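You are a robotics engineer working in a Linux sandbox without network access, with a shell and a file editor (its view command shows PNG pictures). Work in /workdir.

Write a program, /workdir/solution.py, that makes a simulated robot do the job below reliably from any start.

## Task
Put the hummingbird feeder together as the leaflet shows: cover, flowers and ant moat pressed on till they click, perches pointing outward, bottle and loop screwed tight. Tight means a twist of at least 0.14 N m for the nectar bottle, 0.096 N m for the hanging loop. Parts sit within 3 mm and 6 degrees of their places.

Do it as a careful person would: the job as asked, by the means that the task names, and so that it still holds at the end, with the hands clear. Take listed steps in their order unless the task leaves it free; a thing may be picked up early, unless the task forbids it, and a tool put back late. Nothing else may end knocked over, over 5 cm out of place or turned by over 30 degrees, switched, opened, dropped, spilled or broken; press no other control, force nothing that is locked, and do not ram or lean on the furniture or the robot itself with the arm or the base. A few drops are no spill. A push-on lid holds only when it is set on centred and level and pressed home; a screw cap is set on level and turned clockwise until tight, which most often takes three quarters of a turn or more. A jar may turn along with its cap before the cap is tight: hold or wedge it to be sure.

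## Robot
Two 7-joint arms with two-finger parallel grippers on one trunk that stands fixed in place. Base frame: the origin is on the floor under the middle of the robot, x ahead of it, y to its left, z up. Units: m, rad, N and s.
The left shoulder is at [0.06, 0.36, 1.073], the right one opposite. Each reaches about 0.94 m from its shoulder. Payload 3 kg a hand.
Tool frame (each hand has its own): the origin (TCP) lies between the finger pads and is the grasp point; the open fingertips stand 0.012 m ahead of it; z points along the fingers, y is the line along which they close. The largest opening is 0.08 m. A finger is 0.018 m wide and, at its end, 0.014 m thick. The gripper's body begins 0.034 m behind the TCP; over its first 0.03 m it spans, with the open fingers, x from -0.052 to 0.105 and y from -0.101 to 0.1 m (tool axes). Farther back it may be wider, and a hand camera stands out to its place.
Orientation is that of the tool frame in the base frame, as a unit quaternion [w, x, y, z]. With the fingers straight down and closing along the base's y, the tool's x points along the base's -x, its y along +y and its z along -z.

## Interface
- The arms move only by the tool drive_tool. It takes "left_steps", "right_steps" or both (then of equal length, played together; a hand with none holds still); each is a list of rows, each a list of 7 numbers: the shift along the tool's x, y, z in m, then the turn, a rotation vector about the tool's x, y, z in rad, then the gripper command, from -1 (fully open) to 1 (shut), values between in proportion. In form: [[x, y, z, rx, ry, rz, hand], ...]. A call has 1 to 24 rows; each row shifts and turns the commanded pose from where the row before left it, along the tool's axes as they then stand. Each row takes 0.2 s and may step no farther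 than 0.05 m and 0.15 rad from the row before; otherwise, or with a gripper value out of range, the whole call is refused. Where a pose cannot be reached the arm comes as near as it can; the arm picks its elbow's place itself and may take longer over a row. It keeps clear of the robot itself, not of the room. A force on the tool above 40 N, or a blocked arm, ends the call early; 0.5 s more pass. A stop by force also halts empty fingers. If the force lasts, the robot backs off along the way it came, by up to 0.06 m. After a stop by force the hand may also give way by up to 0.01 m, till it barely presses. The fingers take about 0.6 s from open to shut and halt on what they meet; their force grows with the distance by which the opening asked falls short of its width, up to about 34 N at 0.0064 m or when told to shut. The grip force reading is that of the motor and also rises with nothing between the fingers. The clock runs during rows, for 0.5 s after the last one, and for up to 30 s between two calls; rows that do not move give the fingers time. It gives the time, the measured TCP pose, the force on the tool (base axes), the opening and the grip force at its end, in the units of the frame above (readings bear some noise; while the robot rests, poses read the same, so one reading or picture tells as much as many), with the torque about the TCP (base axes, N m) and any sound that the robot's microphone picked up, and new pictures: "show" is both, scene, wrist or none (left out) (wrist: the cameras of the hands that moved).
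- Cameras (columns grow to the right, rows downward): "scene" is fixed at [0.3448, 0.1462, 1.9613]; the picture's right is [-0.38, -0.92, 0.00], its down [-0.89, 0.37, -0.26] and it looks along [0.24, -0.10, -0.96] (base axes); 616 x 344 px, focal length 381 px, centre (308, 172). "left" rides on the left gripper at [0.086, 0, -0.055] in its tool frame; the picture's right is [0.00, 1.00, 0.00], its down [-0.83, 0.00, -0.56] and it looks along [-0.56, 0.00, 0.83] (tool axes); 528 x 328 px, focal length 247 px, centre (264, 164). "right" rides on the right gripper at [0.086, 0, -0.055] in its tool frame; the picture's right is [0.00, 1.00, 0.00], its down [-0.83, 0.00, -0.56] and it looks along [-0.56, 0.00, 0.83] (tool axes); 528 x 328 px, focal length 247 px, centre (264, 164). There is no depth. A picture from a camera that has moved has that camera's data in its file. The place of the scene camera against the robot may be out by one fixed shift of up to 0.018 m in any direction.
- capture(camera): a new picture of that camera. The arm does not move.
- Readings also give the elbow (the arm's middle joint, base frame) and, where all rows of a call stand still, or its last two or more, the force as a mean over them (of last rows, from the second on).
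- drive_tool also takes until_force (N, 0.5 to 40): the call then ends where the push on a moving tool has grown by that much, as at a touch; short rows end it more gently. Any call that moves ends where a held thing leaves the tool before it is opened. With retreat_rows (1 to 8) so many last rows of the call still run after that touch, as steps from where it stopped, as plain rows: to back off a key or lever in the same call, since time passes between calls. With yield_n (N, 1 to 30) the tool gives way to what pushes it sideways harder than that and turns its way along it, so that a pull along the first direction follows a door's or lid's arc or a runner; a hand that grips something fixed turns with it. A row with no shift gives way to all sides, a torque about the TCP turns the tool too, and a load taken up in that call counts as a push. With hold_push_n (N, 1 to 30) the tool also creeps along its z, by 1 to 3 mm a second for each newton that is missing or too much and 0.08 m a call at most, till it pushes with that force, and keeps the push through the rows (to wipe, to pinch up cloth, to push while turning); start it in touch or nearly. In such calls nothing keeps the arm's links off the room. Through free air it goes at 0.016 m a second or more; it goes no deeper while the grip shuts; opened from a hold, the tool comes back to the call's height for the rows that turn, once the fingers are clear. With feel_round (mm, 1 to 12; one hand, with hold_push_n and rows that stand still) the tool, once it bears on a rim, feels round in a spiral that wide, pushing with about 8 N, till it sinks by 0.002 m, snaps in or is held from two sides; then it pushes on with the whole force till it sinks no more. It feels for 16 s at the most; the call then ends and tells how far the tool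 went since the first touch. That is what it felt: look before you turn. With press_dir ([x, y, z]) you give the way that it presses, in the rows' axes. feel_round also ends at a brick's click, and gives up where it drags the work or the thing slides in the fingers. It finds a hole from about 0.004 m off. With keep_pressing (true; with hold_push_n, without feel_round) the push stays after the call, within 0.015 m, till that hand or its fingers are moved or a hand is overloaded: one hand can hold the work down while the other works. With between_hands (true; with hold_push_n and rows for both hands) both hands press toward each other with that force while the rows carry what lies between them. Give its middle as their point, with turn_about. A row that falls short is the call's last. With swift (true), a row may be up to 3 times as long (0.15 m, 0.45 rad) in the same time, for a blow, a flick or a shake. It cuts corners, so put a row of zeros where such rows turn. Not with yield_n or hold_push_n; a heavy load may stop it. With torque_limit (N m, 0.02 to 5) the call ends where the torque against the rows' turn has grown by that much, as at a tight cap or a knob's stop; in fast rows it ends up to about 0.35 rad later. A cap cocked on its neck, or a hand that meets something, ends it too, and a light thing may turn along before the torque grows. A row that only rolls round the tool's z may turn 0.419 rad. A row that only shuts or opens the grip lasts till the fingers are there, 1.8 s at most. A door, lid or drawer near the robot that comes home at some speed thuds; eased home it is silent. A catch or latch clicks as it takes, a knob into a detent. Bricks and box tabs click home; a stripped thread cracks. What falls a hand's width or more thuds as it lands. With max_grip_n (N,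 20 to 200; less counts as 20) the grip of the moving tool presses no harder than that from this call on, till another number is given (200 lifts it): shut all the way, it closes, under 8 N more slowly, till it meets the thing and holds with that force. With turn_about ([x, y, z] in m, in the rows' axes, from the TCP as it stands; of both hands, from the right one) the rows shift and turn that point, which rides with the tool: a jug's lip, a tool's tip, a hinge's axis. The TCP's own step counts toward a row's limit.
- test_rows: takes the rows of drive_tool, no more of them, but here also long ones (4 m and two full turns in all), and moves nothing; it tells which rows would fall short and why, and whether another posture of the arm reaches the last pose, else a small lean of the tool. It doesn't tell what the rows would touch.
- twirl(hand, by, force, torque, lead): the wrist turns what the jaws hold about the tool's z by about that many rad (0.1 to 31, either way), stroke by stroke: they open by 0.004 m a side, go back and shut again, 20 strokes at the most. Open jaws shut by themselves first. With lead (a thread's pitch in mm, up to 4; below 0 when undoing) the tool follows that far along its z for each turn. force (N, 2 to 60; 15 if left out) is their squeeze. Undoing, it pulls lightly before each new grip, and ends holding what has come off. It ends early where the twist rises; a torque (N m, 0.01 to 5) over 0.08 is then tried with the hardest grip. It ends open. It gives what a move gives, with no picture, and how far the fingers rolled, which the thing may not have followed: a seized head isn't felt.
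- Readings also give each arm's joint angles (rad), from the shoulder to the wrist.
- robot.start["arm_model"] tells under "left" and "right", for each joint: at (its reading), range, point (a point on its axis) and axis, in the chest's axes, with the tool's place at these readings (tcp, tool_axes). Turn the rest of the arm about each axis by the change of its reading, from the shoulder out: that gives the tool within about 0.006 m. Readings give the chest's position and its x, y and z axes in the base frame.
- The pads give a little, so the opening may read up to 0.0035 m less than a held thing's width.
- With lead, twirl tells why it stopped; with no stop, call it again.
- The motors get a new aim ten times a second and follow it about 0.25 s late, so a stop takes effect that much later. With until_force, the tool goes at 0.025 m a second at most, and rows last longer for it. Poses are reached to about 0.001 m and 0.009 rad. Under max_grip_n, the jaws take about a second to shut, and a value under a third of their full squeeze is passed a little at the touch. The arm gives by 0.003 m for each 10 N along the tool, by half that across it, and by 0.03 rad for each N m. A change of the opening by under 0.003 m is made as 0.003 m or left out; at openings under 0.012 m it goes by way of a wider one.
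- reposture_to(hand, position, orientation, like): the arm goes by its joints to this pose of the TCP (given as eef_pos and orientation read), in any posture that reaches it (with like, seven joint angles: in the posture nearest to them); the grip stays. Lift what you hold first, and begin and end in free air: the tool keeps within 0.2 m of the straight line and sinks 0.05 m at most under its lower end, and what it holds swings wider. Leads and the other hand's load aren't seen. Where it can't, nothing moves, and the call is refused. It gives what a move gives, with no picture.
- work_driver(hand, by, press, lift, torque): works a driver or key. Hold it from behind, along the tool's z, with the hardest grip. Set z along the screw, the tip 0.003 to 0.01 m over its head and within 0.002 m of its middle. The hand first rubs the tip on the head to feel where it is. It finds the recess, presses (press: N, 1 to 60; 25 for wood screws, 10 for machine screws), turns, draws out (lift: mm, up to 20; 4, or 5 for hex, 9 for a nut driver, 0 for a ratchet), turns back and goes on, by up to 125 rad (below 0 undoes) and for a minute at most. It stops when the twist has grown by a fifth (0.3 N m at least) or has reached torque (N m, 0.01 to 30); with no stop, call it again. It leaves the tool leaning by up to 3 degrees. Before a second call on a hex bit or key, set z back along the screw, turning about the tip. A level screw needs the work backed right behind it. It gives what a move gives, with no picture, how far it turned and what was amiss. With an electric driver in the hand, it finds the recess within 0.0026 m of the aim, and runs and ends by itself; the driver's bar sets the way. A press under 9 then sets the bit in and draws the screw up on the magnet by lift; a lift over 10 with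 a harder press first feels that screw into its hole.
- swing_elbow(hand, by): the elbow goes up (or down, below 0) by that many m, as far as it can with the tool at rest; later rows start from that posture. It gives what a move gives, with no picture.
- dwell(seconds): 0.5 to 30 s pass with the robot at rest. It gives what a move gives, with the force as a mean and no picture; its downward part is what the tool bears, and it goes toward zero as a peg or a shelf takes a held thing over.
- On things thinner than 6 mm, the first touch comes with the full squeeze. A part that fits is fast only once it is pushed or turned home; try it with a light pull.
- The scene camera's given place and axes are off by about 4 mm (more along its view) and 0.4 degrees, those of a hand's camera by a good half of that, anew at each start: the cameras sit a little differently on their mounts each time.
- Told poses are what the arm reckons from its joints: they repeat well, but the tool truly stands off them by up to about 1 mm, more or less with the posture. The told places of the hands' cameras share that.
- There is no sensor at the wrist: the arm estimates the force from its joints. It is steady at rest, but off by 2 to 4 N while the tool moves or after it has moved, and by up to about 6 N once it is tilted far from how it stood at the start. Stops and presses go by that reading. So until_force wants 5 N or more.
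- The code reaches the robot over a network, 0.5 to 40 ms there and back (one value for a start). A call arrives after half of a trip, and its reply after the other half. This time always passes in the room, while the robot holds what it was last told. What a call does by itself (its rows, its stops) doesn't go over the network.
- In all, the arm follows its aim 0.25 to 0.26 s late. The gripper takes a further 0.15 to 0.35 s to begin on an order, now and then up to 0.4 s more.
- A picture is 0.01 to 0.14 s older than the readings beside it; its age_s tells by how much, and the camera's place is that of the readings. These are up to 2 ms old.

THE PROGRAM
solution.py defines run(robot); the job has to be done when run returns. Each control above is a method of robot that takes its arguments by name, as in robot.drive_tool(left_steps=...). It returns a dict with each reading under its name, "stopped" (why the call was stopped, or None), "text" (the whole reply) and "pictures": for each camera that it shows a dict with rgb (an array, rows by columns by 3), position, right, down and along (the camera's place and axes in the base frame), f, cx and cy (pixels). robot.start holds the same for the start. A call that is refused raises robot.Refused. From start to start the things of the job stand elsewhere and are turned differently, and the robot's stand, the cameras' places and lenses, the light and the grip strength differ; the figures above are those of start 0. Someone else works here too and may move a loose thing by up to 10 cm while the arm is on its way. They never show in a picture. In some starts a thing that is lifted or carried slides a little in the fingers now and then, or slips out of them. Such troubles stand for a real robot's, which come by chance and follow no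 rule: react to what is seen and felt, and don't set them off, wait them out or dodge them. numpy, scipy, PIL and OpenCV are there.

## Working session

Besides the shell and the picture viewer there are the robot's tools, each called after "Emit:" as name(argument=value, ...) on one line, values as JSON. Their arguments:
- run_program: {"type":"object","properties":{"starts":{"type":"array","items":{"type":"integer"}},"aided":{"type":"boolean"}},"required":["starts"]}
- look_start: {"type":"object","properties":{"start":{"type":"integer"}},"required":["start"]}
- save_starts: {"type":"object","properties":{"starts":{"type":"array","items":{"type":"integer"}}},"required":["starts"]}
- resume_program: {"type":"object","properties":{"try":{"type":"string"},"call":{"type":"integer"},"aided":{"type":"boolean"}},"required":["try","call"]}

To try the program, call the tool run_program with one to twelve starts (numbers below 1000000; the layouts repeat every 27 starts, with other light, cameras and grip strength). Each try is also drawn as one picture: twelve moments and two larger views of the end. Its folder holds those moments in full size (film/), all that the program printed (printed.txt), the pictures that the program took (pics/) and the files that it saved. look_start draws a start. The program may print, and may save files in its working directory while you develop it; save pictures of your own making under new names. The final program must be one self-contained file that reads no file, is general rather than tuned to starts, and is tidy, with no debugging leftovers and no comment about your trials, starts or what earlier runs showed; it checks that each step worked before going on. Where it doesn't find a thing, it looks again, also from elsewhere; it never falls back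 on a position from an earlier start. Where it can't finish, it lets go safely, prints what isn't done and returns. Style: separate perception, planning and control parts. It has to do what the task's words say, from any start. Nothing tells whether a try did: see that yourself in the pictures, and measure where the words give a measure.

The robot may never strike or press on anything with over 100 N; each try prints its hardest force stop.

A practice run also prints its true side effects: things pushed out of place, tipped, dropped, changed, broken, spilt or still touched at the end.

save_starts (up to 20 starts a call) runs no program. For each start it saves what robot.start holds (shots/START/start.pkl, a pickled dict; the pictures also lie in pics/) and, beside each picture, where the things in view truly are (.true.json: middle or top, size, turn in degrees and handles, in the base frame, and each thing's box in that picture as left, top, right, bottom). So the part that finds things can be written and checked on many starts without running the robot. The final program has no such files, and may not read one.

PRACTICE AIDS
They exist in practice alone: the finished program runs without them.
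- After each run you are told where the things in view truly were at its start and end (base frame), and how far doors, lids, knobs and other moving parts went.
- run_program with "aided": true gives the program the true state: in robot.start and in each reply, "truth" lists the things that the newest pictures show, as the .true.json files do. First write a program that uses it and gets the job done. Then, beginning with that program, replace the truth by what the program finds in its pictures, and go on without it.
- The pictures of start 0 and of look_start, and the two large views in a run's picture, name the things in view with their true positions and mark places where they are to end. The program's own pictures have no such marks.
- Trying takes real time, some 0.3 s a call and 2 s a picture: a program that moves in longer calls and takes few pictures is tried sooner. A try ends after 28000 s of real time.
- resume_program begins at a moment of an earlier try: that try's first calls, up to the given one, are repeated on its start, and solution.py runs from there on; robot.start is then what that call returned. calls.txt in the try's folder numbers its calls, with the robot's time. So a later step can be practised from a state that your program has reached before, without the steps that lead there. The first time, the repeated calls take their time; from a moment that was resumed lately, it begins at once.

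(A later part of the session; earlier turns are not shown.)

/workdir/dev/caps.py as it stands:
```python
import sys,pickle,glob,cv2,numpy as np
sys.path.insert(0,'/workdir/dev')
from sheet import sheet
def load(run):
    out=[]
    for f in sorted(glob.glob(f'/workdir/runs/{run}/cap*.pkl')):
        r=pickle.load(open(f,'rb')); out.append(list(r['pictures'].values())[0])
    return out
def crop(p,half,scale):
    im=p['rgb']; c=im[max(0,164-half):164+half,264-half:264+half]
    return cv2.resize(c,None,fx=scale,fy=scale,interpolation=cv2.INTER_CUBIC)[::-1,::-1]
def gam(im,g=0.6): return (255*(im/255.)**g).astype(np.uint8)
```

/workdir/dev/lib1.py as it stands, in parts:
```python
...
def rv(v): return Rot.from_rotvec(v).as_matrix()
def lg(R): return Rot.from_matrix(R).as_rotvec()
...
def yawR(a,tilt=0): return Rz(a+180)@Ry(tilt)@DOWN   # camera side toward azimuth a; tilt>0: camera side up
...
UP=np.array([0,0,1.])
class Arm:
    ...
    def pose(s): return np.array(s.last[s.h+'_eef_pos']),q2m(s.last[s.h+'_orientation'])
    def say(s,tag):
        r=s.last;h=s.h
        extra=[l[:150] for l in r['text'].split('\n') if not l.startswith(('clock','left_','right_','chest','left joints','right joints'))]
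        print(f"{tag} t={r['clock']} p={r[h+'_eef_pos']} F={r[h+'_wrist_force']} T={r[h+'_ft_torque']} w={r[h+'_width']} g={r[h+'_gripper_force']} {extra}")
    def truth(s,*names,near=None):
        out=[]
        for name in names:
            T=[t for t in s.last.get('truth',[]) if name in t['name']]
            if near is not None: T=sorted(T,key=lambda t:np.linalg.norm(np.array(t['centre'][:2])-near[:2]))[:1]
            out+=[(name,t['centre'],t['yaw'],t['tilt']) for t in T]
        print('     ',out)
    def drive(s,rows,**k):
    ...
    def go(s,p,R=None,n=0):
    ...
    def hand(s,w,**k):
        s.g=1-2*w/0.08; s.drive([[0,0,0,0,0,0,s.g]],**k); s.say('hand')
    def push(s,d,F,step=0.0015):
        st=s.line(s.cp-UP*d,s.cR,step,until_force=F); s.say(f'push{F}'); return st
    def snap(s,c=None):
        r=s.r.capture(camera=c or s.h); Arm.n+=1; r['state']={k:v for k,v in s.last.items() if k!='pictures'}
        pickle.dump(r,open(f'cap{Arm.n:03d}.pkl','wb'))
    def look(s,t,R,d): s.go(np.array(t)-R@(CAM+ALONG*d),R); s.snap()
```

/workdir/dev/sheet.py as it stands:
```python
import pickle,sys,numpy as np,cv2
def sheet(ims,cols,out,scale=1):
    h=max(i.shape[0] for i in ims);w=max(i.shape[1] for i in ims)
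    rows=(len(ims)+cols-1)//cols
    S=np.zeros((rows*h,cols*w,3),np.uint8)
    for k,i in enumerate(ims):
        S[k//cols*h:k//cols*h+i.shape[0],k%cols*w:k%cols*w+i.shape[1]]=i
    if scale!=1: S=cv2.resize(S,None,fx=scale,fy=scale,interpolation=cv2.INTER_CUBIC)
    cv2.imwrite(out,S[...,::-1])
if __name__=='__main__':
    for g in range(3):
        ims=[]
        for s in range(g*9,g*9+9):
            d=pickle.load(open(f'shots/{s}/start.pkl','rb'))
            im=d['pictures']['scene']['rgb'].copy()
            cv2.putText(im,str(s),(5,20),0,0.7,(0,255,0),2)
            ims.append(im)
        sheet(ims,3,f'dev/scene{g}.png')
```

Emit:
resume_program(try="016_start0", call=197, aided=true)

```text
start 0: the program ran to its end; ended at 332 s after 16 calls; force stops 0; side effects: feeder hanger is still touched; picture: runs/017_start0/film.png
truly, at the start (base frame, m): feeder base middle [0.675, -0.231, 0.898], turned -169.0 degrees; feeder perch middle [0.603, 0.113, 0.893], turned -64.0 degrees; feeder perch middle [0.714, 0.215, 0.893], turned -162.0 degrees; feeder perch middle [0.598, 0.333, 0.893], turned -11.0 degrees; feeder perch middle [0.608, 0.389, 0.893], turned 5.0 degrees; feeder cover middle [0.635, -0.03, 0.898], turned 94.0 degrees; feeder flower middle [0.821, -0.099, 0.892], turned 127.0 degrees; feeder flower middle [0.652, 0.221, 0.892], turned -151.0 degrees; feeder flower middle [0.71, 0.4, 0.892], turned 16.0 degrees; feeder flower middle [0.666, 0.309, 0.892], turned 73.0 degrees; nectar bottle middle [0.894, -0.263, 0.913], turned -78.0 degrees; ant moat middle [0.874, -0.394, 0.902], turned 114.0 degrees; hanging loop middle [0.717, -0.363, 0.893], turned -82.0 degrees; feeder leaflet middle [0.87, 0.21, 1.018],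 turned -90.0 degrees; gift tag drawer middle [0.708, -0.243, 0.754], slid to 0.0 (shut 0.0, open 0.28)
truly, at the end (base frame, m): feeder base middle [0.655, -0.02, 0.898], turned 34.0 degrees; feeder perch middle [0.603, 0.113, 0.893], turned -64.0 degrees; feeder perch middle [0.714, 0.215, 0.893], turned -162.0 degrees; feeder perch middle [0.598, 0.333, 0.893], turned -11.0 degrees; feeder perch middle [0.608, 0.389, 0.893], turned 5.0 degrees; feeder cover middle [0.655, -0.02, 0.92], turned -55.0 degrees; feeder flower middle [0.821, -0.099, 0.892], turned 127.0 degrees; feeder flower middle [0.693, 0.006, 0.923], turned 34.0 degrees; feeder flower middle [0.71, 0.4, 0.892], turned 16.0 degrees; feeder flower middle [0.666, 0.309, 0.892], turned 73.0 degrees; nectar bottle middle [0.655, -0.02, 0.976], turned -177.0 degrees; ant moat middle [0.655, -0.02, 1.042], turned 134.0 degrees; hanging loop middle [0.655, -0.019, 1.08], turned 179.0 degrees; feeder leaflet middle [0.87, 0.21, 1.018], turned -90.0 degrees; ribbon drawer middle [0.708, 0.203, 0.754], slid to 0.0 (shut 0.0, open 0.28); gift tag drawer middle [0.708, -0.243, 0.754], slid to 0.0 (shut 0.0, open 0.28)
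truly, parts that move: gift tag drawer slides from 0 (shut) to 280 (open) mm: 0 at the start, 0 to 0 on the way, 0 at the end; ribbon drawer slides from 0 (shut) to 280 (open) mm: 0 at the start, 0 to 0 on the way, 0 at the end; streamer drawer slides from 0 (shut) to 280 (open) mm: 0 at the start, 0 to 0 on the way, 0 at the end
      [('loop', [0.655, -0.108, 1.113], 179.0, 2)]
[0.339, 0.278, -0.284, 1.918, 1.545, 1.478, 0.96]
      [('loop', [0.654, -0.02, 1.099], 179.0, 2), ('moat', [0.655, -0.02, 1.042], 134.0, 0)]
      [('loop', [0.655, -0.019, 1.083], 179.0, 2), ('moat', [0.655, -0.02, 1.042], 134.0, 0)]
push5 t=332.1 p=[0.6551, -0.031, 1.0873] F=[-1.6, -1.7, -0.6] T=[0.22, 0.24, -0.05] w=0.0276 g=34.3 ["stopped in row 6 (right hand): the force on the tool changed by as much as was asked; the commanded pose now lies on the row's line, as far along as t"]
depth -0.8907527312060903
      [('loop', [0.655, -0.019, 1.08], 179.0, 2), ('moat', [0.655, -0.02, 1.042], 134.0, 0)]
```

```bash
cd /workdir; tail -4 runs/017_start0/calls.txt; python -c "
import sys; sys.path.insert(0,'dev')
from caps import *
P=load('017_start0'); sheet([p['rgb'][::-1,::-1] for p in P],3,'dev/a.png',1.2)"
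```

```text
210 330.3 s drive_tool
211 330.4 s capture
212 332.1 s drive_tool
213 332.1 s capture
```

View /workdir/dev/a.png

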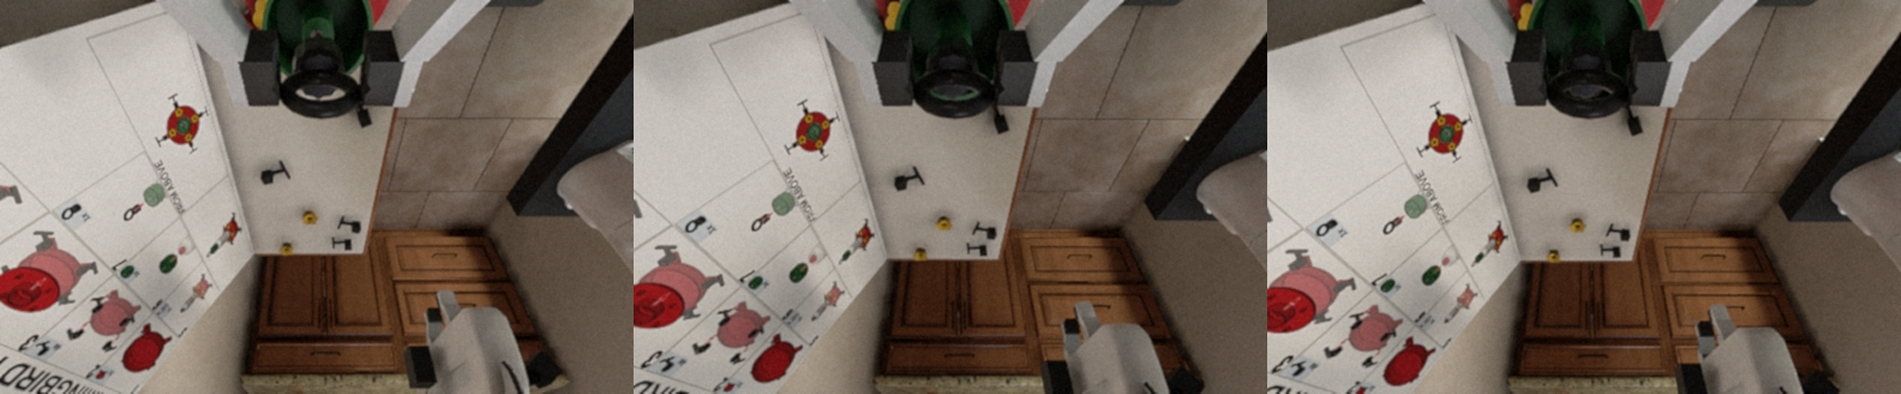

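```bash
cd /workdir; cat dev/lib1.py > solution.py; cat >> solution.py <<'E'

def run(robot):
    r=Arm(robot,'right'); l=Arm(robot,'left'); r.g=1
    B=np.array([0.6547,-0.0199,1.0595])
    l.go([0.55,0.25,1.15],yawR(270,40)); l.look(B,yawR(270,100),0.15)
    r.last=l.last
    r.push(0.02,6); r.truth('loop','moat'); l.snap()
    r.push(0.02,9); r.truth('loop','moat'); l.snap()
    r.hand(0.045); r.truth('loop','moat'); l.snap()
    r.drive([[0,0,-0.02,0,0,0,r.g]]*3); r.say('back'); r.snap(); r.truth('loop','moat'); l.snap()
E
```

```text
(no output)
```

Emit:
resume_program(try="017_start0", call=212, aided=true)

```text
start 0: the program ran to its end; ended at 344 s after 12 calls; force stops 0; side effects: none; picture: runs/018_start0/film.png
truly, at the start (base frame, m): feeder base middle [0.675, -0.231, 0.898], turned -169.0 degrees; feeder perch middle [0.603, 0.113, 0.893], turned -64.0 degrees; feeder perch middle [0.714, 0.215, 0.893], turned -162.0 degrees; feeder perch middle [0.598, 0.333, 0.893], turned -11.0 degrees; feeder perch middle [0.608, 0.389, 0.893], turned 5.0 degrees; feeder cover middle [0.635, -0.03, 0.898], turned 94.0 degrees; feeder flower middle [0.821, -0.099, 0.892], turned 127.0 degrees; feeder flower middle [0.652, 0.221, 0.892], turned -151.0 degrees; feeder flower middle [0.71, 0.4, 0.892], turned 16.0 degrees; feeder flower middle [0.666, 0.309, 0.892], turned 73.0 degrees; nectar bottle middle [0.894, -0.263, 0.913], turned -78.0 degrees; ant moat middle [0.874, -0.394, 0.902], turned 114.0 degrees; hanging loop middle [0.717, -0.363, 0.893], turned -82.0 degrees; feeder leaflet middle [0.87, 0.21, 1.018], turned -90.0 degrees; gift tag drawer middle [0.708, -0.243, 0.754], slid to 0.0 (shut 0.0, open 0.28)
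truly, at the end (base frame, m): feeder base middle [0.655, -0.02, 0.898], turned 34.0 degrees; feeder perch middle [0.603, 0.113, 0.893], turned -64.0 degrees; feeder perch middle [0.714, 0.215, 0.893], turned -162.0 degrees; feeder cover middle [0.655, -0.02, 0.92], turned -55.0 degrees; feeder flower middle [0.821, -0.099, 0.892], turned 127.0 degrees; feeder flower middle [0.693, 0.007, 0.923], turned 34.0 degrees; nectar bottle middle [0.655, -0.02, 0.976], turned -176.0 degrees; ant moat middle [0.655, -0.02, 1.042], turned 134.0 degrees; hanging loop middle [0.655, -0.02, 1.074], turned 179.0 degrees; feeder leaflet middle [0.87, 0.21, 1.018], turned -90.0 degrees; ribbon drawer middle [0.708, 0.203, 0.754], slid to 0.0 (shut 0.0, open 0.28); gift tag drawer middle [0.708, -0.243, 0.754], slid to 0.0 (shut 0.0, open 0.28)
truly, parts that move: gift tag drawer slides from 0 (shut) to 280 (open) mm: 0 at the start, 0 to 0 on the way, 0 at the end; streamer drawer slides from 0 (shut) to 280 (open) mm: 0 at the start, 0 to 0 on the way, 0 at the end; ribbon drawer slides from 0 (shut) to 280 (open) mm: 0 at the start, 0 to 0 on the way, 0 at the end
push6 t=338.9 p=[0.6551, -0.0309, 1.0873] F=[-1.7, -1.1, -1.8] T=[0.42, 0.29, -0.06] w=0.0276 g=33.6 ["stopped in row 4 (right hand): the force on the tool changed by as much as was asked; the commanded pose now lies on the row's line, as far along as t"]
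      [('loop', [0.655, -0.02, 1.08], 179.0, 2), ('moat', [0.655, -0.02, 1.042], 134.0, 0)]
push9 t=341.1 p=[0.6555, -0.0311, 1.0821] F=[0.2, -1.1, -1.0] T=[0.41, 0.25, 0.04] w=0.0276 g=33.7 ["stopped in row 8 (right hand): the force on the tool changed by as much as was asked; the commanded pose now lies on the row's line, as far along as t"]
      [('loop', [0.655, -0.02, 1.074], 179.0, 0), ('moat', [0.656, -0.02, 1.042], 134.0, 0)]
hand t=342.3 p=[0.6545, -0.0306, 1.082] F=[-0.6, -1.3, -1.8] T=[0.37, 0.12, 0.02] w=0.0444 g=0.1 []
      [('loop', [0.655, -0.02, 1.074], 179.0, 0), ('moat', [0.655, -0.02, 1.042], 134.0, 0)]
back t=343.5 p=[0.6542, -0.0907, 1.0917] F=[-0.3, -0.1, -0.9] T=[0.33, 0.25, 0.04] w=0.0444 g=0.0 []
      [('loop', [0.655, -0.02, 1.074], 179.0, 0), ('moat', [0.655, -0.02, 1.042], 134.0, 0)]
```

```bash
cd /workdir; cat runs/018_start0/calls.txt | tail -14; python -c "
import sys; sys.path.insert(0,'dev')
from caps import *
P=load('018_start0'); sheet([p['rgb'][::-1,::-1] for p in P],3,'dev/a.png',1.2)"
```

```text
211 330.4 s capture
212 332.1 s drive_tool
213 335.2 s drive_tool
214 337.5 s drive_tool
215 337.6 s capture
216 338.9 s drive_tool
217 339.0 s capture
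218 341.1 s drive_tool
219 341.2 s capture
220 342.3 s drive_tool
221 342.4 s capture
222 343.5 s drive_tool
223 343.6 s capture
224 343.6 s capture
```

View /workdir/dev/a.png

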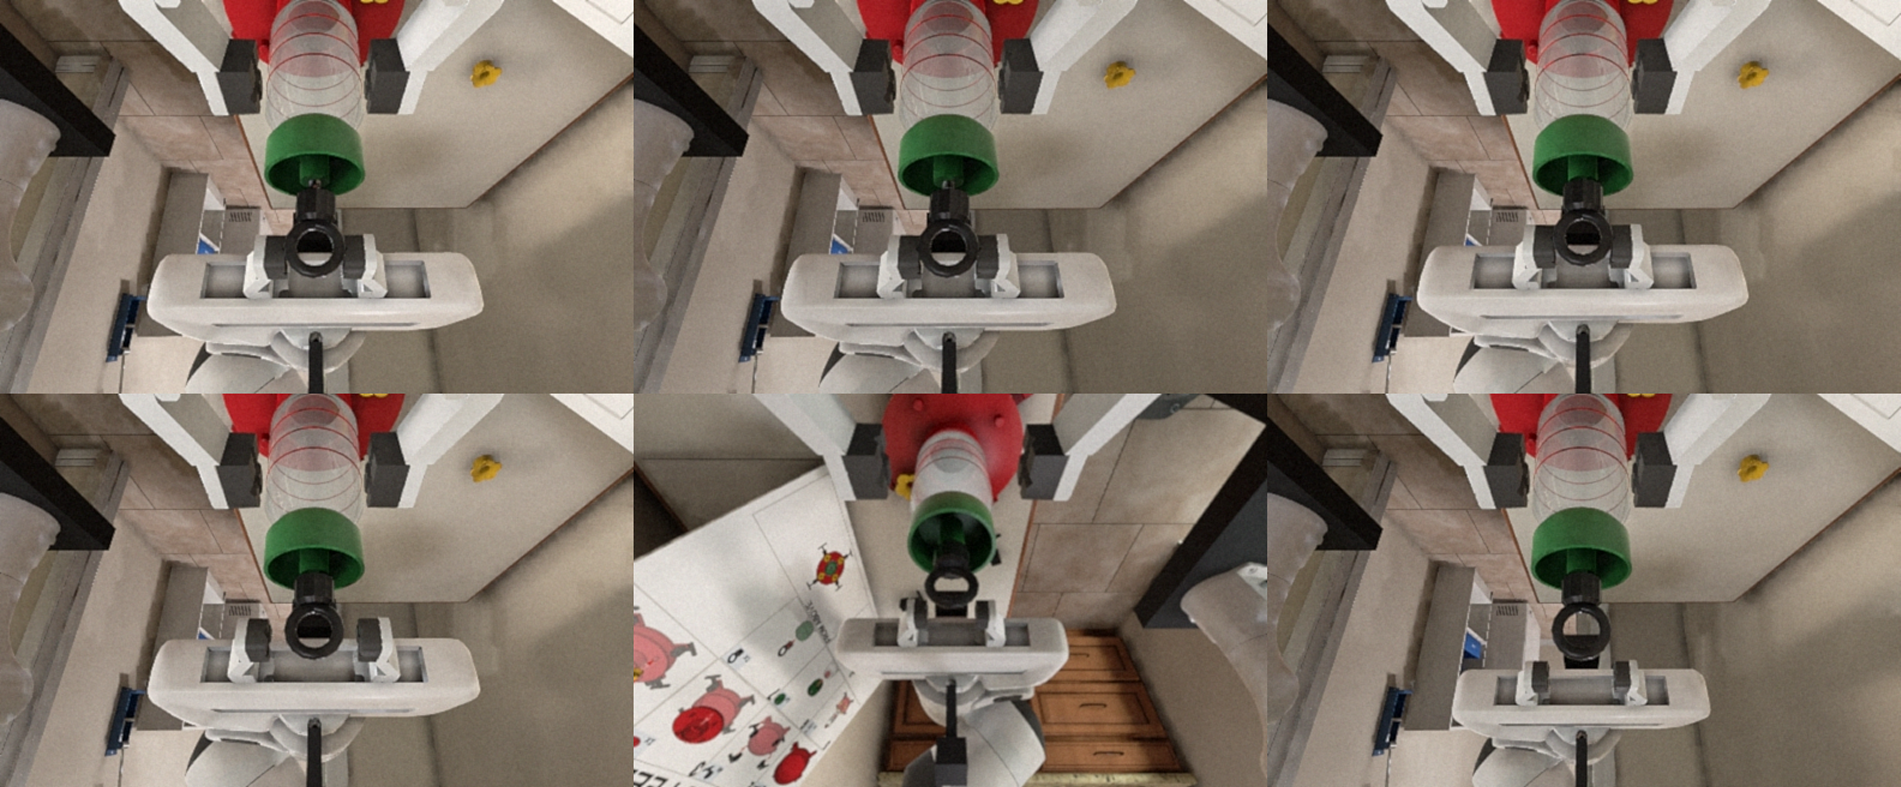

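```bash
cd /workdir; cat dev/lib1.py > solution.py; cat >> solution.py <<'E'

def az(r): return round(float(np.degrees(np.arctan2(r.pose()[1][1,0],r.pose()[1][0,0]))),1)
def brief(r,tag):
    L=r.last; T={t['name'].split()[-1]:t for t in L.get('truth',[])}
    ex=[l[:60] for l in L['text'].split('\n') if not l.startswith(('clock','left_','right_','chest','left joints','right joints'))]
    print(tag,'az',az(r),'z',L['right_eef_pos'][2],'Fz',L['right_wrist_force'][2],'Tz',L['right_ft_torque'][2],'w',L['right_width'],[(k,T[k]['yaw']) for k in ('loop','moat','bottle','cover','base') if k in T],T.get('loop',{}).get('centre'),ex)
def run(robot):
    r=Arm(robot,'right'); l=Arm(robot,'left')
    l.go([0.55,0.3,1.15],yawR(270,90))
    r.last=l.last
    r.go([0.655,-0.1,1.15],yawR(90,40)); r.go([0.655,-0.02,1.14],yawR(180,0))
    p=np.array([0.6547,-0.0200,1.083])
    for k in range(5):
        r.go(p+UP*0.03,yawR(269)); r.go(p+UP*0.03,yawR(359)); r.go(p,yawR(359),3); r.hand(0)
        for i in range(6):
            r.drive([[0,0,0,0,0,np.pi/6/4,1]]*4,hold_push_n=12); brief(r,'turn')
        r.hand(0.045); r.drive([[0,0,-0.02,0,0,0,r.g]]*2); r.cp,r.cR=r.pose()
    r.snap()
E
```

```text
(no output)
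```

Emit:
resume_program(try="018_start0", call=222, aided=true)

```text
start 0: the program ran to its end; ended at 457 s after 79 calls; force stops 0; side effects: none; picture: runs/019_start0/film.png
truly, at the start (base frame, m): feeder base middle [0.675, -0.231, 0.898], turned -169.0 degrees; feeder perch middle [0.603, 0.113, 0.893], turned -64.0 degrees; feeder perch middle [0.714, 0.215, 0.893], turned -162.0 degrees; feeder perch middle [0.598, 0.333, 0.893], turned -11.0 degrees; feeder perch middle [0.608, 0.389, 0.893], turned 5.0 degrees; feeder cover middle [0.635, -0.03, 0.898], turned 94.0 degrees; feeder flower middle [0.821, -0.099, 0.892], turned 127.0 degrees; feeder flower middle [0.652, 0.221, 0.892], turned -151.0 degrees; feeder flower middle [0.71, 0.4, 0.892], turned 16.0 degrees; feeder flower middle [0.666, 0.309, 0.892], turned 73.0 degrees; nectar bottle middle [0.894, -0.263, 0.913], turned -78.0 degrees; ant moat middle [0.874, -0.394, 0.902], turned 114.0 degrees; hanging loop middle [0.717, -0.363, 0.893], turned -82.0 degrees; feeder leaflet middle [0.87, 0.21, 1.018], turned -90.0 degrees; gift tag drawer middle [0.708, -0.243, 0.754], slid to 0.0 (shut 0.0, open 0.28)
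truly, at the end (base frame, m): feeder base middle [0.655, -0.02, 0.898], turned 32.0 degrees; feeder perch middle [0.603, 0.113, 0.893], turned -64.0 degrees; feeder perch middle [0.714, 0.215, 0.893], turned -162.0 degrees; feeder perch middle [0.598, 0.333, 0.893], turned -11.0 degrees; feeder perch middle [0.608, 0.389, 0.893], turned 5.0 degrees; feeder cover middle [0.655, -0.02, 0.92], turned -58.0 degrees; feeder flower middle [0.821, -0.099, 0.892], turned 127.0 degrees; feeder flower middle [0.695, 0.005, 0.923], turned 31.0 degrees; feeder flower middle [0.666, 0.309, 0.892], turned 73.0 degrees; nectar bottle middle [0.655, -0.02, 0.976], turned -179.0 degrees; ant moat middle [0.655, -0.02, 1.042], turned 131.0 degrees; hanging loop middle [0.655, -0.02, 1.072], turned -1.0 degrees; feeder leaflet middle [0.87, 0.21, 1.018], turned -90.0 degrees; gift tag drawer middle [0.708, -0.243, 0.754], slid to 0.0 (shut 0.0, open 0.28); ribbon drawer middle [0.708, 0.203, 0.754], slid to 0.0 (shut 0.0, open 0.28)
truly, parts that move: gift tag drawer slides from 0 (shut) to 280 (open) mm: 0 at the start, 0 to 0 on the way, 0 at the end; ribbon drawer slides from 0 (shut) to 280 (open) mm: 0 at the start, 0 to 0 on the way, 0 at the end
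le', -177.0), ('cover', -56.0), ('base', 33.0)] [0.654, -0.019, 1.073] []
hand t=413.5 p=[0.655, -0.0194, 1.0824] F=[0.5, -1.8, -1.1] T=[0.06, 0.07, 0.03] w=0.045 g=0.0 []
hand t=424.7 p=[0.6552, -0.0203, 1.083] F=[-0.2, -0.8, 0.6] T=[0.08, 0.02, 0.06] w=0.006 g=33.8 []
turn az -31.0 z 1.0828 Fz 9.8 Tz 0.1 w 0.006 [('loop', -31.0), ('moat', 134.0), ('bottle', -177.0), ('cover', -56.0), ('base', 34.0)] [0.654, -0.02, 1.073] []
turn az -61.1 z 1.0827 Fz 12.1 Tz 0.04 w 0.006 [('loop', -61.0), ('moat', 134.0), ('bottle', -177.0), ('cover', -56.0), ('base', 34.0)] [0.654, -0.02, 1.073] []
turn az -91.1 z 1.0826 Fz 12.1 Tz 0.0 w 0.006 [('loop', -91.0), ('moat', 134.0), ('bottle', -177.0), ('cover', -56.0), ('base', 34.0)] [0.655, -0.02, 1.073] []
turn az -121.0 z 1.0827 Fz 10.9 Tz -0.04 w 0.006 [('loop', -121.0), ('moat', 134.0), ('bottle', -177.0), ('cover', -56.0), ('base', 34.0)] [0.655, -0.02, 1.072] []
turn az -150.9 z 1.0826 Fz 11.7 Tz 0.06 w 0.006 [('loop', -151.0), ('moat', 133.0), ('bottle', -177.0), ('cover', -56.0), ('base', 34.0)] [0.655, -0.02, 1.072] []
turn az 178.6 z 1.0827 Fz 13.0 Tz 0.07 w 0.006 [('loop', 179.0), ('moat', 133.0), ('bottle', -177.0), ('cover', -56.0), ('base', 33.0)] [0.656, -0.019, 1.072] []
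hand t=434.4 p=[0.655, -0.0194, 1.0828] F=[0.8, 0.7, -1.4] T=[-0.23, 0.2, 0.02] w=0.045 g=0.0 []
hand t=445.9 p=[0.6548, -0.0209, 1.0825] F=[-0.8, 0.1, -0.2] T=[-0.16, 0.11, -0.03] w=0.006 g=34.5 []
turn az -30.5 z 1.0823 Fz 11.3 Tz 0.04 w 0.006 [('loop', 149.0), ('moat', 131.0), ('bottle', -179.0), ('cover', -58.0), ('base', 32.0)] [0.655, -0.02, 1.072] []
turn az -60.7 z 1.0822 Fz 11.0 Tz 0.02 w 0.006 [('loop', 119.0), ('moat', 131.0), ('bottle', -179.0), ('cover', -58.0), ('base', 32.0)] [0.656, -0.02, 1.072] []
turn az -90.6 z 1.082 Fz 12.3 Tz 0.06 w 0.006 [('loop', 89.0), ('moat', 131.0), ('bottle', -179.0), ('cover', -58.0), ('base', 32.0)] [0.655, -0.02, 1.072] []
turn az -120.5 z 1.082 Fz 11.0 Tz 0.04 w 0.006 [('loop', 60.0), ('moat', 131.0), ('bottle', -179.0), ('cover', -58.0), ('base', 32.0)] [0.655, -0.02, 1.072] []
turn az -150.8 z 1.0819 Fz 11.5 Tz 0.04 w 0.006 [('loop', 29.0), ('moat', 131.0), ('bottle', -179.0), ('cover', -58.0), ('base', 32.0)] [0.655, -0.02, 1.072] []
turn az 179.3 z 1.0819 Fz 12.2 Tz 0.02 w 0.006 [('loop', -1.0), ('moat', 131.0), ('bottle', -179.0), ('cover', -58.0), ('base', 32.0)] [0.655, -0.02, 1.072] []
hand t=455.6 p=[0.6556, -0.0199, 1.082] F=[-0.6, -0.1, -1.3] T=[-0.21, 0.0, 0.01] w=0.045 g=0.1 []
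```

```bash
cd /workdir; grep -v ^hand runs/019_start0/printed.txt | cut -c1-250
```

```text
  go err [ 1.3  1.1 -1.9] [-0.4  0.1  0. ] [0.508, 0.429, 0.019, 1.37, -0.014, 1.344, -1.026]
  go err [ 0.9  1.3 -1.5] [-0.3  0.1  0.1] [0.335, 0.44, 0.243, 1.368, -0.11, 1.353, -2.546]
turn az -31.1 z 1.0818 Fz 12.1 Tz -0.03 w 0.0057 [('loop', 149.0), ('moat', 134.0), ('bottle', -177.0), ('cover', -55.0), ('base', 34.0)] [0.655, -0.02, 1.074] []
turn az -60.9 z 1.0817 Fz 11.2 Tz 0.01 w 0.0057 [('loop', 119.0), ('moat', 134.0), ('bottle', -177.0), ('cover', -55.0), ('base', 34.0)] [0.655, -0.02, 1.074] []
turn az -91.0 z 1.0816 Fz 10.7 Tz 0.12 w 0.0057 [('loop', 89.0), ('moat', 134.0), ('bottle', -177.0), ('cover', -55.0), ('base', 34.0)] [0.655, -0.02, 1.074] []
turn az -120.9 z 1.0815 Fz 11.9 Tz 0.06 w 0.0057 [('loop', 59.0), ('moat', 134.0), ('bottle', -177.0), ('cover', -55.0), ('base', 34.0)] [0.655, -0.02, 1.074] []
turn az -151.0 z 1.0815 Fz 11.3 Tz 0.03 w 0.0057 [('loop', 29.0), ('moat', 134.0), ('bottle', -177.0), ('cover', -55.0), ('base', 34.0)] [0.655, -0.02, 1.074] []
turn az 178.9 z 1.0814 Fz 10.9 Tz 0.01 w 0.0057 [('loop', -1.0), ('moat', 134.0), ('bottle', -177.0), ('cover', -55.0), ('base', 34.0)] [0.655, -0.02, 1.074] []
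turn az -31.3 z 1.0824 Fz 13.2 Tz 0.05 w 0.006 [('loop', -31.0), ('moat', 134.0), ('bottle', -176.0), ('cover', -55.0), ('base', 34.0)] [0.655, -0.02, 1.074] []
turn az -61.1 z 1.0823 Fz 11.2 Tz 0.13 w 0.006 [('loop', -61.0), ('moat', 134.0), ('bottle', -176.0), ('cover', -55.0), ('base', 34.0)] [0.655, -0.02, 1.074] []
turn az -91.1 z 1.0823 Fz 12.4 Tz -0.04 w 0.006 [('loop', -91.0), ('moat', 134.0), ('bottle', -176.0), ('cover', -55.0), ('base', 34.0)] [0.655, -0.02, 1.074] []
turn az -121.1 z 1.0822 Fz 11.1 Tz 0.03 w 0.006 [('loop', -121.0), ('moat', 134.0), ('bottle', -176.0), ('cover', -55.0), ('base', 34.0)] [0.655, -0.02, 1.073] []
turn az -151.4 z 1.0821 Fz 11.6 Tz -0.09 w 0.006 [('loop', -151.0), ('moat', 134.0), ('bottle', -176.0), ('cover', -55.0), ('base', 34.0)] [0.654, -0.02, 1.073] []
turn az 178.9 z 1.0817 Fz 12.2 Tz 0.09 w 0.006 [('loop', 179.0), ('moat', 134.0), ('bottle', -176.0), ('cover', -55.0), ('base', 34.0)] [0.655, -0.02, 1.073] []
turn az -30.5 z 1.0829 Fz 11.7 Tz 0.01 w 0.006 [('loop', 149.0), ('moat', 133.0), ('bottle', -177.0), ('cover', -56.0), ('base', 33.0)] [0.655, -0.019, 1.073] []
turn az -60.7 z 1.0828 Fz 11.5 Tz 0.02 w 0.006 [('loop', 119.0), ('moat', 133.0), ('bottle', -177.0), ('cover', -56.0), ('base', 33.0)] [0.655, -0.019, 1.073] []
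turn az -90.5 z 1.0827 Fz 11.6 Tz -0.06 w 0.006 [('loop', 90.0), ('moat', 133.0), ('bottle', -177.0), ('cover', -56.0), ('base', 33.0)] [0.655, -0.019, 1.073] []
turn az -120.8 z 1.0827 Fz 11.0 Tz 0.03 w 0.006 [('loop', 59.0), ('moat', 133.0), ('bottle', -177.0), ('cover', -56.0), ('base', 33.0)] [0.655, -0.019, 1.073] []
turn az -150.6 z 1.0826 Fz 13.2 Tz 0.03 w 0.006 [('loop', 29.0), ('moat', 133.0), ('bottle', -177.0), ('cover', -56.0), ('base', 33.0)] [0.654, -0.019, 1.073] []
turn az 179.5 z 1.0823 Fz 12.2 Tz 0.03 w 0.006 [('loop', -1.0), ('moat', 133.0), ('bottle', -177.0), ('cover', -56.0), ('base', 33.0)] [0.654, -0.019, 1.073] []
turn az -31.0 z 1.0828 Fz 9.8 Tz 0.1 w 0.006 [('loop', -31.0), ('moat', 134.0), ('bottle', -177.0), ('cover', -56.0), ('base', 34.0)] [0.654, -0.02, 1.073] []
turn az -61.1 z 1.0827 Fz 12.1 Tz 0.04 w 0.006 [('loop', -61.0), ('moat', 134.0), ('bottle', -177.0), ('cover', -56.0), ('base', 34.0)] [0.654, -0.02, 1.073] []
turn az -91.1 z 1.0826 Fz 12.1 Tz 0.0 w 0.006 [('loop', -91.0), ('moat', 134.0), ('bottle', -177.0), ('cover', -56.0), ('base', 34.0)] [0.655, -0.02, 1.073] []
turn az -121.0 z 1.0827 Fz 10.9 Tz -0.04 w 0.006 [('loop', -121.0), ('moat', 134.0), ('bottle', -177.0), ('cover', -56.0), ('base', 34.0)] [0.655, -0.02, 1.072] []
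turn az -150.9 z 1.0826 Fz 11.7 Tz 0.06 w 0.006 [('loop', -151.0), ('moat', 133.0), ('bottle', -177.0), ('cover', -56.0), ('base', 34.0)] [0.655, -0.02, 1.072] []
turn az 178.6 z 1.0827 Fz 13.0 Tz 0.07 w 0.006 [('loop', 179.0), ('moat', 133.0), ('bottle', -177.0), ('cover', -56.0), ('base', 33.0)] [0.656, -0.019, 1.072] []
turn az -30.5 z 1.0823 Fz 11.3 Tz 0.04 w 0.006 [('loop', 149.0), ('moat', 131.0), ('bottle', -179.0), ('cover', -58.0), ('base', 32.0)] [0.655, -0.02, 1.072] []
turn az -60.7 z 1.0822 Fz 11.0 Tz 0.02 w 0.006 [('loop', 119.0), ('moat', 131.0), ('bottle', -179.0), ('cover', -58.0), ('base', 32.0)] [0.656, -0.02, 1.072] []
turn az -90.6 z 1.082 Fz 12.3 Tz 0.06 w 0.006 [('loop', 89.0), ('moat', 131.0), ('bottle', -179.0), ('cover', -58.0), ('base', 32.0)] [0.655, -0.02, 1.072] []
turn az -120.5 z 1.082 Fz 11.0 Tz 0.04 w 0.006 [('loop', 60.0), ('moat', 131.0), ('bottle', -179.0), ('cover', -58.0), ('base', 32.0)] [0.655, -0.02, 1.072] []
turn az -150.8 z 1.0819 Fz 11.5 Tz 0.04 w 0.006 [('loop', 29.0), ('moat', 131.0), ('bottle', -179.0), ('cover', -58.0), ('base', 32.0)] [0.655, -0.02, 1.072] []
turn az 179.3 z 1.0819 Fz 12.2 Tz 0.02 w 0.006 [('loop', -1.0), ('moat', 131.0), ('bottle', -179.0), ('cover', -58.0), ('base', 32.0)] [0.655, -0.02, 1.072] []
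```

```bash
cd /workdir; tail -2 runs/019_start0/calls.txt; python - <<'E'
s=open('/workdir/solution.py').read()
i=s.index('def run(robot):')
s=s[:i]+'''def run(robot):
    r=Arm(robot,'right')
    p=np.array([0.6550,-0.0200,1.082])
    for k in range(4):
        r.go(p+UP*0.03,yawR(269)); r.go(p+UP*0.03,yawR(359)); r.go(p,yawR(359),3); r.hand(0)
        for i in range(9):
            r.drive([[0,0,0,0,0,np.pi/9/4,1]]*4,hold_push_n=12 if k<3 else 22); brief(r,'turn')
        r.hand(0.045); r.drive([[0,0,-0.02,0,0,0,r.g]]*2); r.cp,r.cR=r.pose()
    r.snap()
'''
open('/workdir/solution.py','w').write(s)
E
```

```text
300 456.5 s drive_tool
301 456.6 s capture
```

Emit:
resume_program(try="019_start0", call=300, aided=true)

```text
start 0: the program ran to its end; ended at 560 s after 73 calls; force stops 0; side effects: none; picture: runs/020_start0/film.png
truly, at the start (base frame, m): feeder base middle [0.675, -0.231, 0.898], turned -169.0 degrees; feeder perch middle [0.603, 0.113, 0.893], turned -64.0 degrees; feeder perch middle [0.714, 0.215, 0.893], turned -162.0 degrees; feeder perch middle [0.598, 0.333, 0.893], turned -11.0 degrees; feeder perch middle [0.608, 0.389, 0.893], turned 5.0 degrees; feeder cover middle [0.635, -0.03, 0.898], turned 94.0 degrees; feeder flower middle [0.821, -0.099, 0.892], turned 127.0 degrees; feeder flower middle [0.652, 0.221, 0.892], turned -151.0 degrees; feeder flower middle [0.71, 0.4, 0.892], turned 16.0 degrees; feeder flower middle [0.666, 0.309, 0.892], turned 73.0 degrees; nectar bottle middle [0.894, -0.263, 0.913], turned -78.0 degrees; ant moat middle [0.874, -0.394, 0.902], turned 114.0 degrees; hanging loop middle [0.717, -0.363, 0.893], turned -82.0 degrees; feeder leaflet middle [0.87, 0.21, 1.018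], turned -90.0 degrees; gift tag drawer middle [0.708, -0.243, 0.754], slid to 0.0 (shut 0.0, open 0.28)
truly, at the end (base frame, m): feeder base middle [0.654, -0.019, 0.898], turned 41.0 degrees; feeder perch middle [0.603, 0.113, 0.893], turned -64.0 degrees; feeder perch middle [0.714, 0.215, 0.893], turned -162.0 degrees; feeder perch middle [0.598, 0.333, 0.893], turned -11.0 degrees; feeder perch middle [0.608, 0.389, 0.893], turned 5.0 degrees; feeder cover middle [0.654, -0.019, 0.92], turned -62.0 degrees; feeder flower middle [0.821, -0.099, 0.892], turned 127.0 degrees; feeder flower middle [0.695, 0.003, 0.923], turned 28.0 degrees; feeder flower middle [0.666, 0.309, 0.892], turned 73.0 degrees; nectar bottle middle [0.654, -0.019, 0.976], turned 176.0 degrees; ant moat middle [0.654, -0.019, 1.042], turned -46.0 degrees; hanging loop middle [0.654, -0.019, 1.071], turned 0.0 degrees; feeder leaflet middle [0.87, 0.21, 1.018], turned -90.0 degrees; ribbon drawer middle [0.708, 0.203, 0.754], slid to 0.0 (shut 0.0, open 0.28); gift tag drawer middle [0.708, -0.243, 0.754], slid to 0.0 (shut 0.0, open 0.28)
truly, parts that move: gift tag drawer slides from 0 (shut) to 280 (open) mm: 0 at the start, 0 to 0 on the way, 0 at the end; ribbon drawer slides from 0 (shut) to 280 (open) mm: 0 at the start, 0 to 0 on the way, 0 at the end
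op', -99.0), ('moat', -145.0), ('bottle', -21.0), ('cover', 102.0), ('base', -165.0)] [0.655, -0.02, 1.071] []
turn az -121.1 z 1.0816 Fz 11.4 Tz 0.06 w 0.006 [('loop', -120.0), ('moat', -165.0), ('bottle', -36.0), ('cover', 87.0), ('base', -180.0)] [0.655, -0.019, 1.071] []
turn az -140.8 z 1.0815 Fz 12.2 Tz 0.14 w 0.006 [('loop', -139.0), ('moat', 175.0), ('bottle', -50.0), ('cover', 73.0), ('base', 166.0)] [0.656, -0.019, 1.071] []
turn az -160.9 z 1.0814 Fz 13.0 Tz 0.11 w 0.006 [('loop', -160.0), ('moat', 155.0), ('bottle', -64.0), ('cover', 59.0), ('base', 153.0)] [0.655, -0.02, 1.071] []
turn az 179.2 z 1.0814 Fz 10.1 Tz 0.28 w 0.006 [('loop', -180.0), ('moat', 135.0), ('bottle', -79.0), ('cover', 44.0), ('base', 138.0)] [0.656, -0.019, 1.071] []
hand t=532.5 p=[0.6558, -0.0199, 1.0815] F=[-0.4, -0.2, -1.4] T=[0.05, -0.01, 0.18] w=0.045 g=0.0 []
hand t=544.8 p=[0.6547, -0.0198, 1.0818] F=[0.2, -1.1, -0.9] T=[0.1, 0.06, 0.12] w=0.006 g=34.2 []
turn az -20.7 z 1.0816 Fz 20.0 Tz 0.16 w 0.006 [('loop', 161.0), ('moat', 116.0), ('bottle', -92.0), ('cover', 30.0), ('base', 125.0)] [0.657, -0.02, 1.071] []
turn az -40.5 z 1.0813 Fz 24.5 Tz 0.21 w 0.0063 [('loop', 141.0), ('moat', 96.0), ('bottle', -104.0), ('cover', 19.0), ('base', 115.0)] [0.656, -0.02, 1.071] []
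turn az -60.4 z 1.0811 Fz 20.8 Tz 0.28 w 0.006 [('loop', 120.0), ('moat', 75.0), ('bottle', -116.0), ('cover', 7.0), ('base', 104.0)] [0.656, -0.02, 1.071] []
turn az -80.5 z 1.0808 Fz 22.9 Tz 0.08 w 0.006 [('loop', 100.0), ('moat', 55.0), ('bottle', -127.0), ('cover', -5.0), ('base', 93.0)] [0.656, -0.02, 1.071] []
turn az -100.5 z 1.0806 Fz 20.0 Tz 0.2 w 0.006 [('loop', 80.0), ('moat', 34.0), ('bottle', -138.0), ('cover', -16.0), ('base', 83.0)] [0.655, -0.02, 1.071] []
turn az -120.7 z 1.0803 Fz 21.7 Tz 0.17 w 0.006 [('loop', 59.0), ('moat', 14.0), ('bottle', -150.0), ('cover', -27.0), ('base', 73.0)] [0.655, -0.02, 1.071] []
turn az -140.7 z 1.08 Fz 23.0 Tz 0.27 w 0.006 [('loop', 39.0), ('moat', -6.0), ('bottle', -162.0), ('cover', -39.0), ('base', 62.0)] [0.654, -0.02, 1.071] []
turn az -160.8 z 1.0798 Fz 20.2 Tz 0.27 w 0.006 [('loop', 19.0), ('moat', -26.0), ('bottle', -173.0), ('cover', -51.0), ('base', 51.0)] [0.654, -0.019, 1.071] []
turn az 179.5 z 1.0794 Fz 21.9 Tz 0.15 w 0.006 [('loop', 0.0), ('moat', -45.0), ('bottle', 176.0), ('cover', -61.0), ('base', 41.0)] [0.654, -0.019, 1.071] []
hand t=558.7 p=[0.6558, -0.0192, 1.0794] F=[-0.3, 0.3, -1.4] T=[-0.08, -0.05, 0.0] w=0.045 g=0.2 []
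```

```bash
cd /workdir; grep -v ^hand runs/020_start0/printed.txt | cut -c1-250 | head -24
```

```text
turn az -20.8 z 1.0812 Fz 12.1 Tz 0.06 w 0.006 [('loop', -21.0), ('moat', 131.0), ('bottle', -179.0), ('cover', -58.0), ('base', 32.0)] [0.655, -0.02, 1.072] []
turn az -41.0 z 1.0811 Fz 11.0 Tz 0.0 w 0.006 [('loop', -41.0), ('moat', 131.0), ('bottle', -179.0), ('cover', -58.0), ('base', 32.0)] [0.655, -0.02, 1.072] []
turn az -61.1 z 1.081 Fz 12.9 Tz 0.06 w 0.006 [('loop', -61.0), ('moat', 131.0), ('bottle', -179.0), ('cover', -58.0), ('base', 32.0)] [0.655, -0.02, 1.072] []
turn az -80.8 z 1.081 Fz 11.5 Tz 0.01 w 0.006 [('loop', -81.0), ('moat', 131.0), ('bottle', -179.0), ('cover', -58.0), ('base', 32.0)] [0.655, -0.02, 1.072] []
turn az -100.6 z 1.0809 Fz 11.4 Tz 0.14 w 0.006 [('loop', -101.0), ('moat', 131.0), ('bottle', -179.0), ('cover', -58.0), ('base', 32.0)] [0.655, -0.02, 1.072] []
turn az -120.8 z 1.0807 Fz 12.1 Tz 0.05 w 0.006 [('loop', -121.0), ('moat', 131.0), ('bottle', -179.0), ('cover', -58.0), ('base', 32.0)] [0.655, -0.02, 1.071] []
turn az -141.0 z 1.0807 Fz 11.2 Tz -0.07 w 0.006 [('loop', -141.0), ('moat', 131.0), ('bottle', -179.0), ('cover', -58.0), ('base', 32.0)] [0.655, -0.02, 1.071] []
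turn az -160.7 z 1.0806 Fz 13.2 Tz 0.16 w 0.006 [('loop', -161.0), ('moat', 131.0), ('bottle', -179.0), ('cover', -58.0), ('base', 32.0)] [0.655, -0.02, 1.071] []
turn az 179.2 z 1.0806 Fz 13.9 Tz 0.12 w 0.006 [('loop', 179.0), ('moat', 130.0), ('bottle', -179.0), ('cover', -58.0), ('base', 32.0)] [0.655, -0.02, 1.071] []
turn az -20.7 z 1.0814 Fz 9.8 Tz 0.1 w 0.006 [('loop', 160.0), ('moat', 114.0), ('bottle', 169.0), ('cover', -68.0), ('base', 22.0)] [0.655, -0.019, 1.071] []
turn az -40.7 z 1.0812 Fz 10.6 Tz 0.12 w 0.006 [('loop', 140.0), ('moat', 95.0), ('bottle', 155.0), ('cover', -82.0), ('base', 8.0)] [0.656, -0.02, 1.071] []
turn az -60.7 z 1.0811 Fz 14.4 Tz 0.01 w 0.006 [('loop', 120.0), ('moat', 75.0), ('bottle', 141.0), ('cover', -96.0), ('base', -6.0)] [0.655, -0.02, 1.071] []
turn az -80.7 z 1.0811 Fz 10.6 Tz 0.12 w 0.006 [('loop', 100.0), ('moat', 54.0), ('bottle', 126.0), ('cover', -111.0), ('base', -21.0)] [0.655, -0.02, 1.071] []
turn az -100.7 z 1.081 Fz 10.9 Tz 0.12 w 0.006 [('loop', 79.0), ('moat', 34.0), ('bottle', 111.0), ('cover', -126.0), ('base', -36.0)] [0.655, -0.02, 1.071] []
turn az -120.8 z 1.0809 Fz 11.0 Tz 0.2 w 0.006 [('loop', 59.0), ('moat', 14.0), ('bottle', 97.0), ('cover', -141.0), ('base', -49.0)] [0.654, -0.02, 1.071] []
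turn az -140.5 z 1.0809 Fz 10.2 Tz 0.12 w 0.006 [('loop', 40.0), ('moat', -6.0), ('bottle', 82.0), ('cover', -155.0), ('base', -64.0)] [0.654, -0.02, 1.071] []
turn az -160.7 z 1.0807 Fz 11.7 Tz 0.19 w 0.006 [('loop', 19.0), ('moat', -26.0), ('bottle', 67.0), ('cover', -170.0), ('base', -78.0)] [0.654, -0.019, 1.071] []
turn az 179.5 z 1.0807 Fz 12.1 Tz 0.06 w 0.006 [('loop', -1.0), ('moat', -46.0), ('bottle', 53.0), ('cover', 176.0), ('base', -92.0)] [0.655, -0.019, 1.071] []
turn az -20.9 z 1.0822 Fz 11.9 Tz 0.12 w 0.006 [('loop', -19.0), ('moat', -65.0), ('bottle', 39.0), ('cover', 161.0), ('base', -107.0)] [0.655, -0.02, 1.071] []
turn az -41.0 z 1.0822 Fz 9.3 Tz 0.13 w 0.006 [('loop', -39.0), ('moat', -85.0), ('bottle', 24.0), ('cover', 147.0), ('base', -121.0)] [0.655, -0.019, 1.071] []
turn az -61.0 z 1.0821 Fz 12.2 Tz 0.15 w 0.006 [('loop', -59.0), ('moat', -105.0), ('bottle', 9.0), ('cover', 132.0), ('base', -135.0)] [0.655, -0.02, 1.071] []
turn az -81.0 z 1.082 Fz 13.1 Tz 0.14 w 0.006 [('loop', -79.0), ('moat', -125.0), ('bottle', -5.0), ('cover', 117.0), ('base', -150.0)] [0.656, -0.02, 1.071] []
turn az -101.0 z 1.0817 Fz 12.3 Tz 0.18 w 0.006 [('loop', -99.0), ('moat', -145.0), ('bottle', -21.0), ('cover', 102.0), ('base', -165.0)] [0.655, -0.02, 1.071] []
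turn az -121.1 z 1.0816 Fz 11.4 Tz 0.06 w 0.006 [('loop', -120.0), ('moat', -165.0), ('bottle', -36.0), ('cover', 87.0), ('base', -180.0)] [0.655, -0.019, 1.071] []
```

```bash
cd /workdir; cat dev/lib1.py > solution.py; cat >> solution.py <<'E'

def both(robot,l,r,pl,pr,R):
    n=max(math.ceil(np.linalg.norm(np.array(p)-a.pose()[0])/0.04) for a,p in ((l,pl),(r,pr)))
    rows={}
    for a,p in ((l,pl),(r,pr)):
        p0,R0=a.pose(); v=lg(R0.T@R); d=np.array(p)-p0; out=[]; Rk=R0
        for i in range(n): out.append([*map(float,Rk.T@d/n),*map(float,v/n),-1.]); Rk=Rk@rv(v/n)
        rows[a.h+'_steps']=out
    l.last=r.last=robot.drive_tool(**rows,show='wrist')
    return l.last
def run(robot):
    r=Arm(robot,'right'); l=Arm(robot,'left'); out=[]
    for x,z,yl,yr in ((0.48,1.17,0.36,-0.42),(0.48,1.17,0.14,-0.16),(0.66,1.21,0.14,-0.16),(0.66,1.21,0.36,-0.42)):
        a=both(robot,l,r,(x,yl,z),(x,yr,z),yawR(180)); out.append(a)
        if a['stopped']: print(a['stopped'])
    pickle.dump(out,open('survey.pkl','wb'))
E
```

```text
(no output)
```

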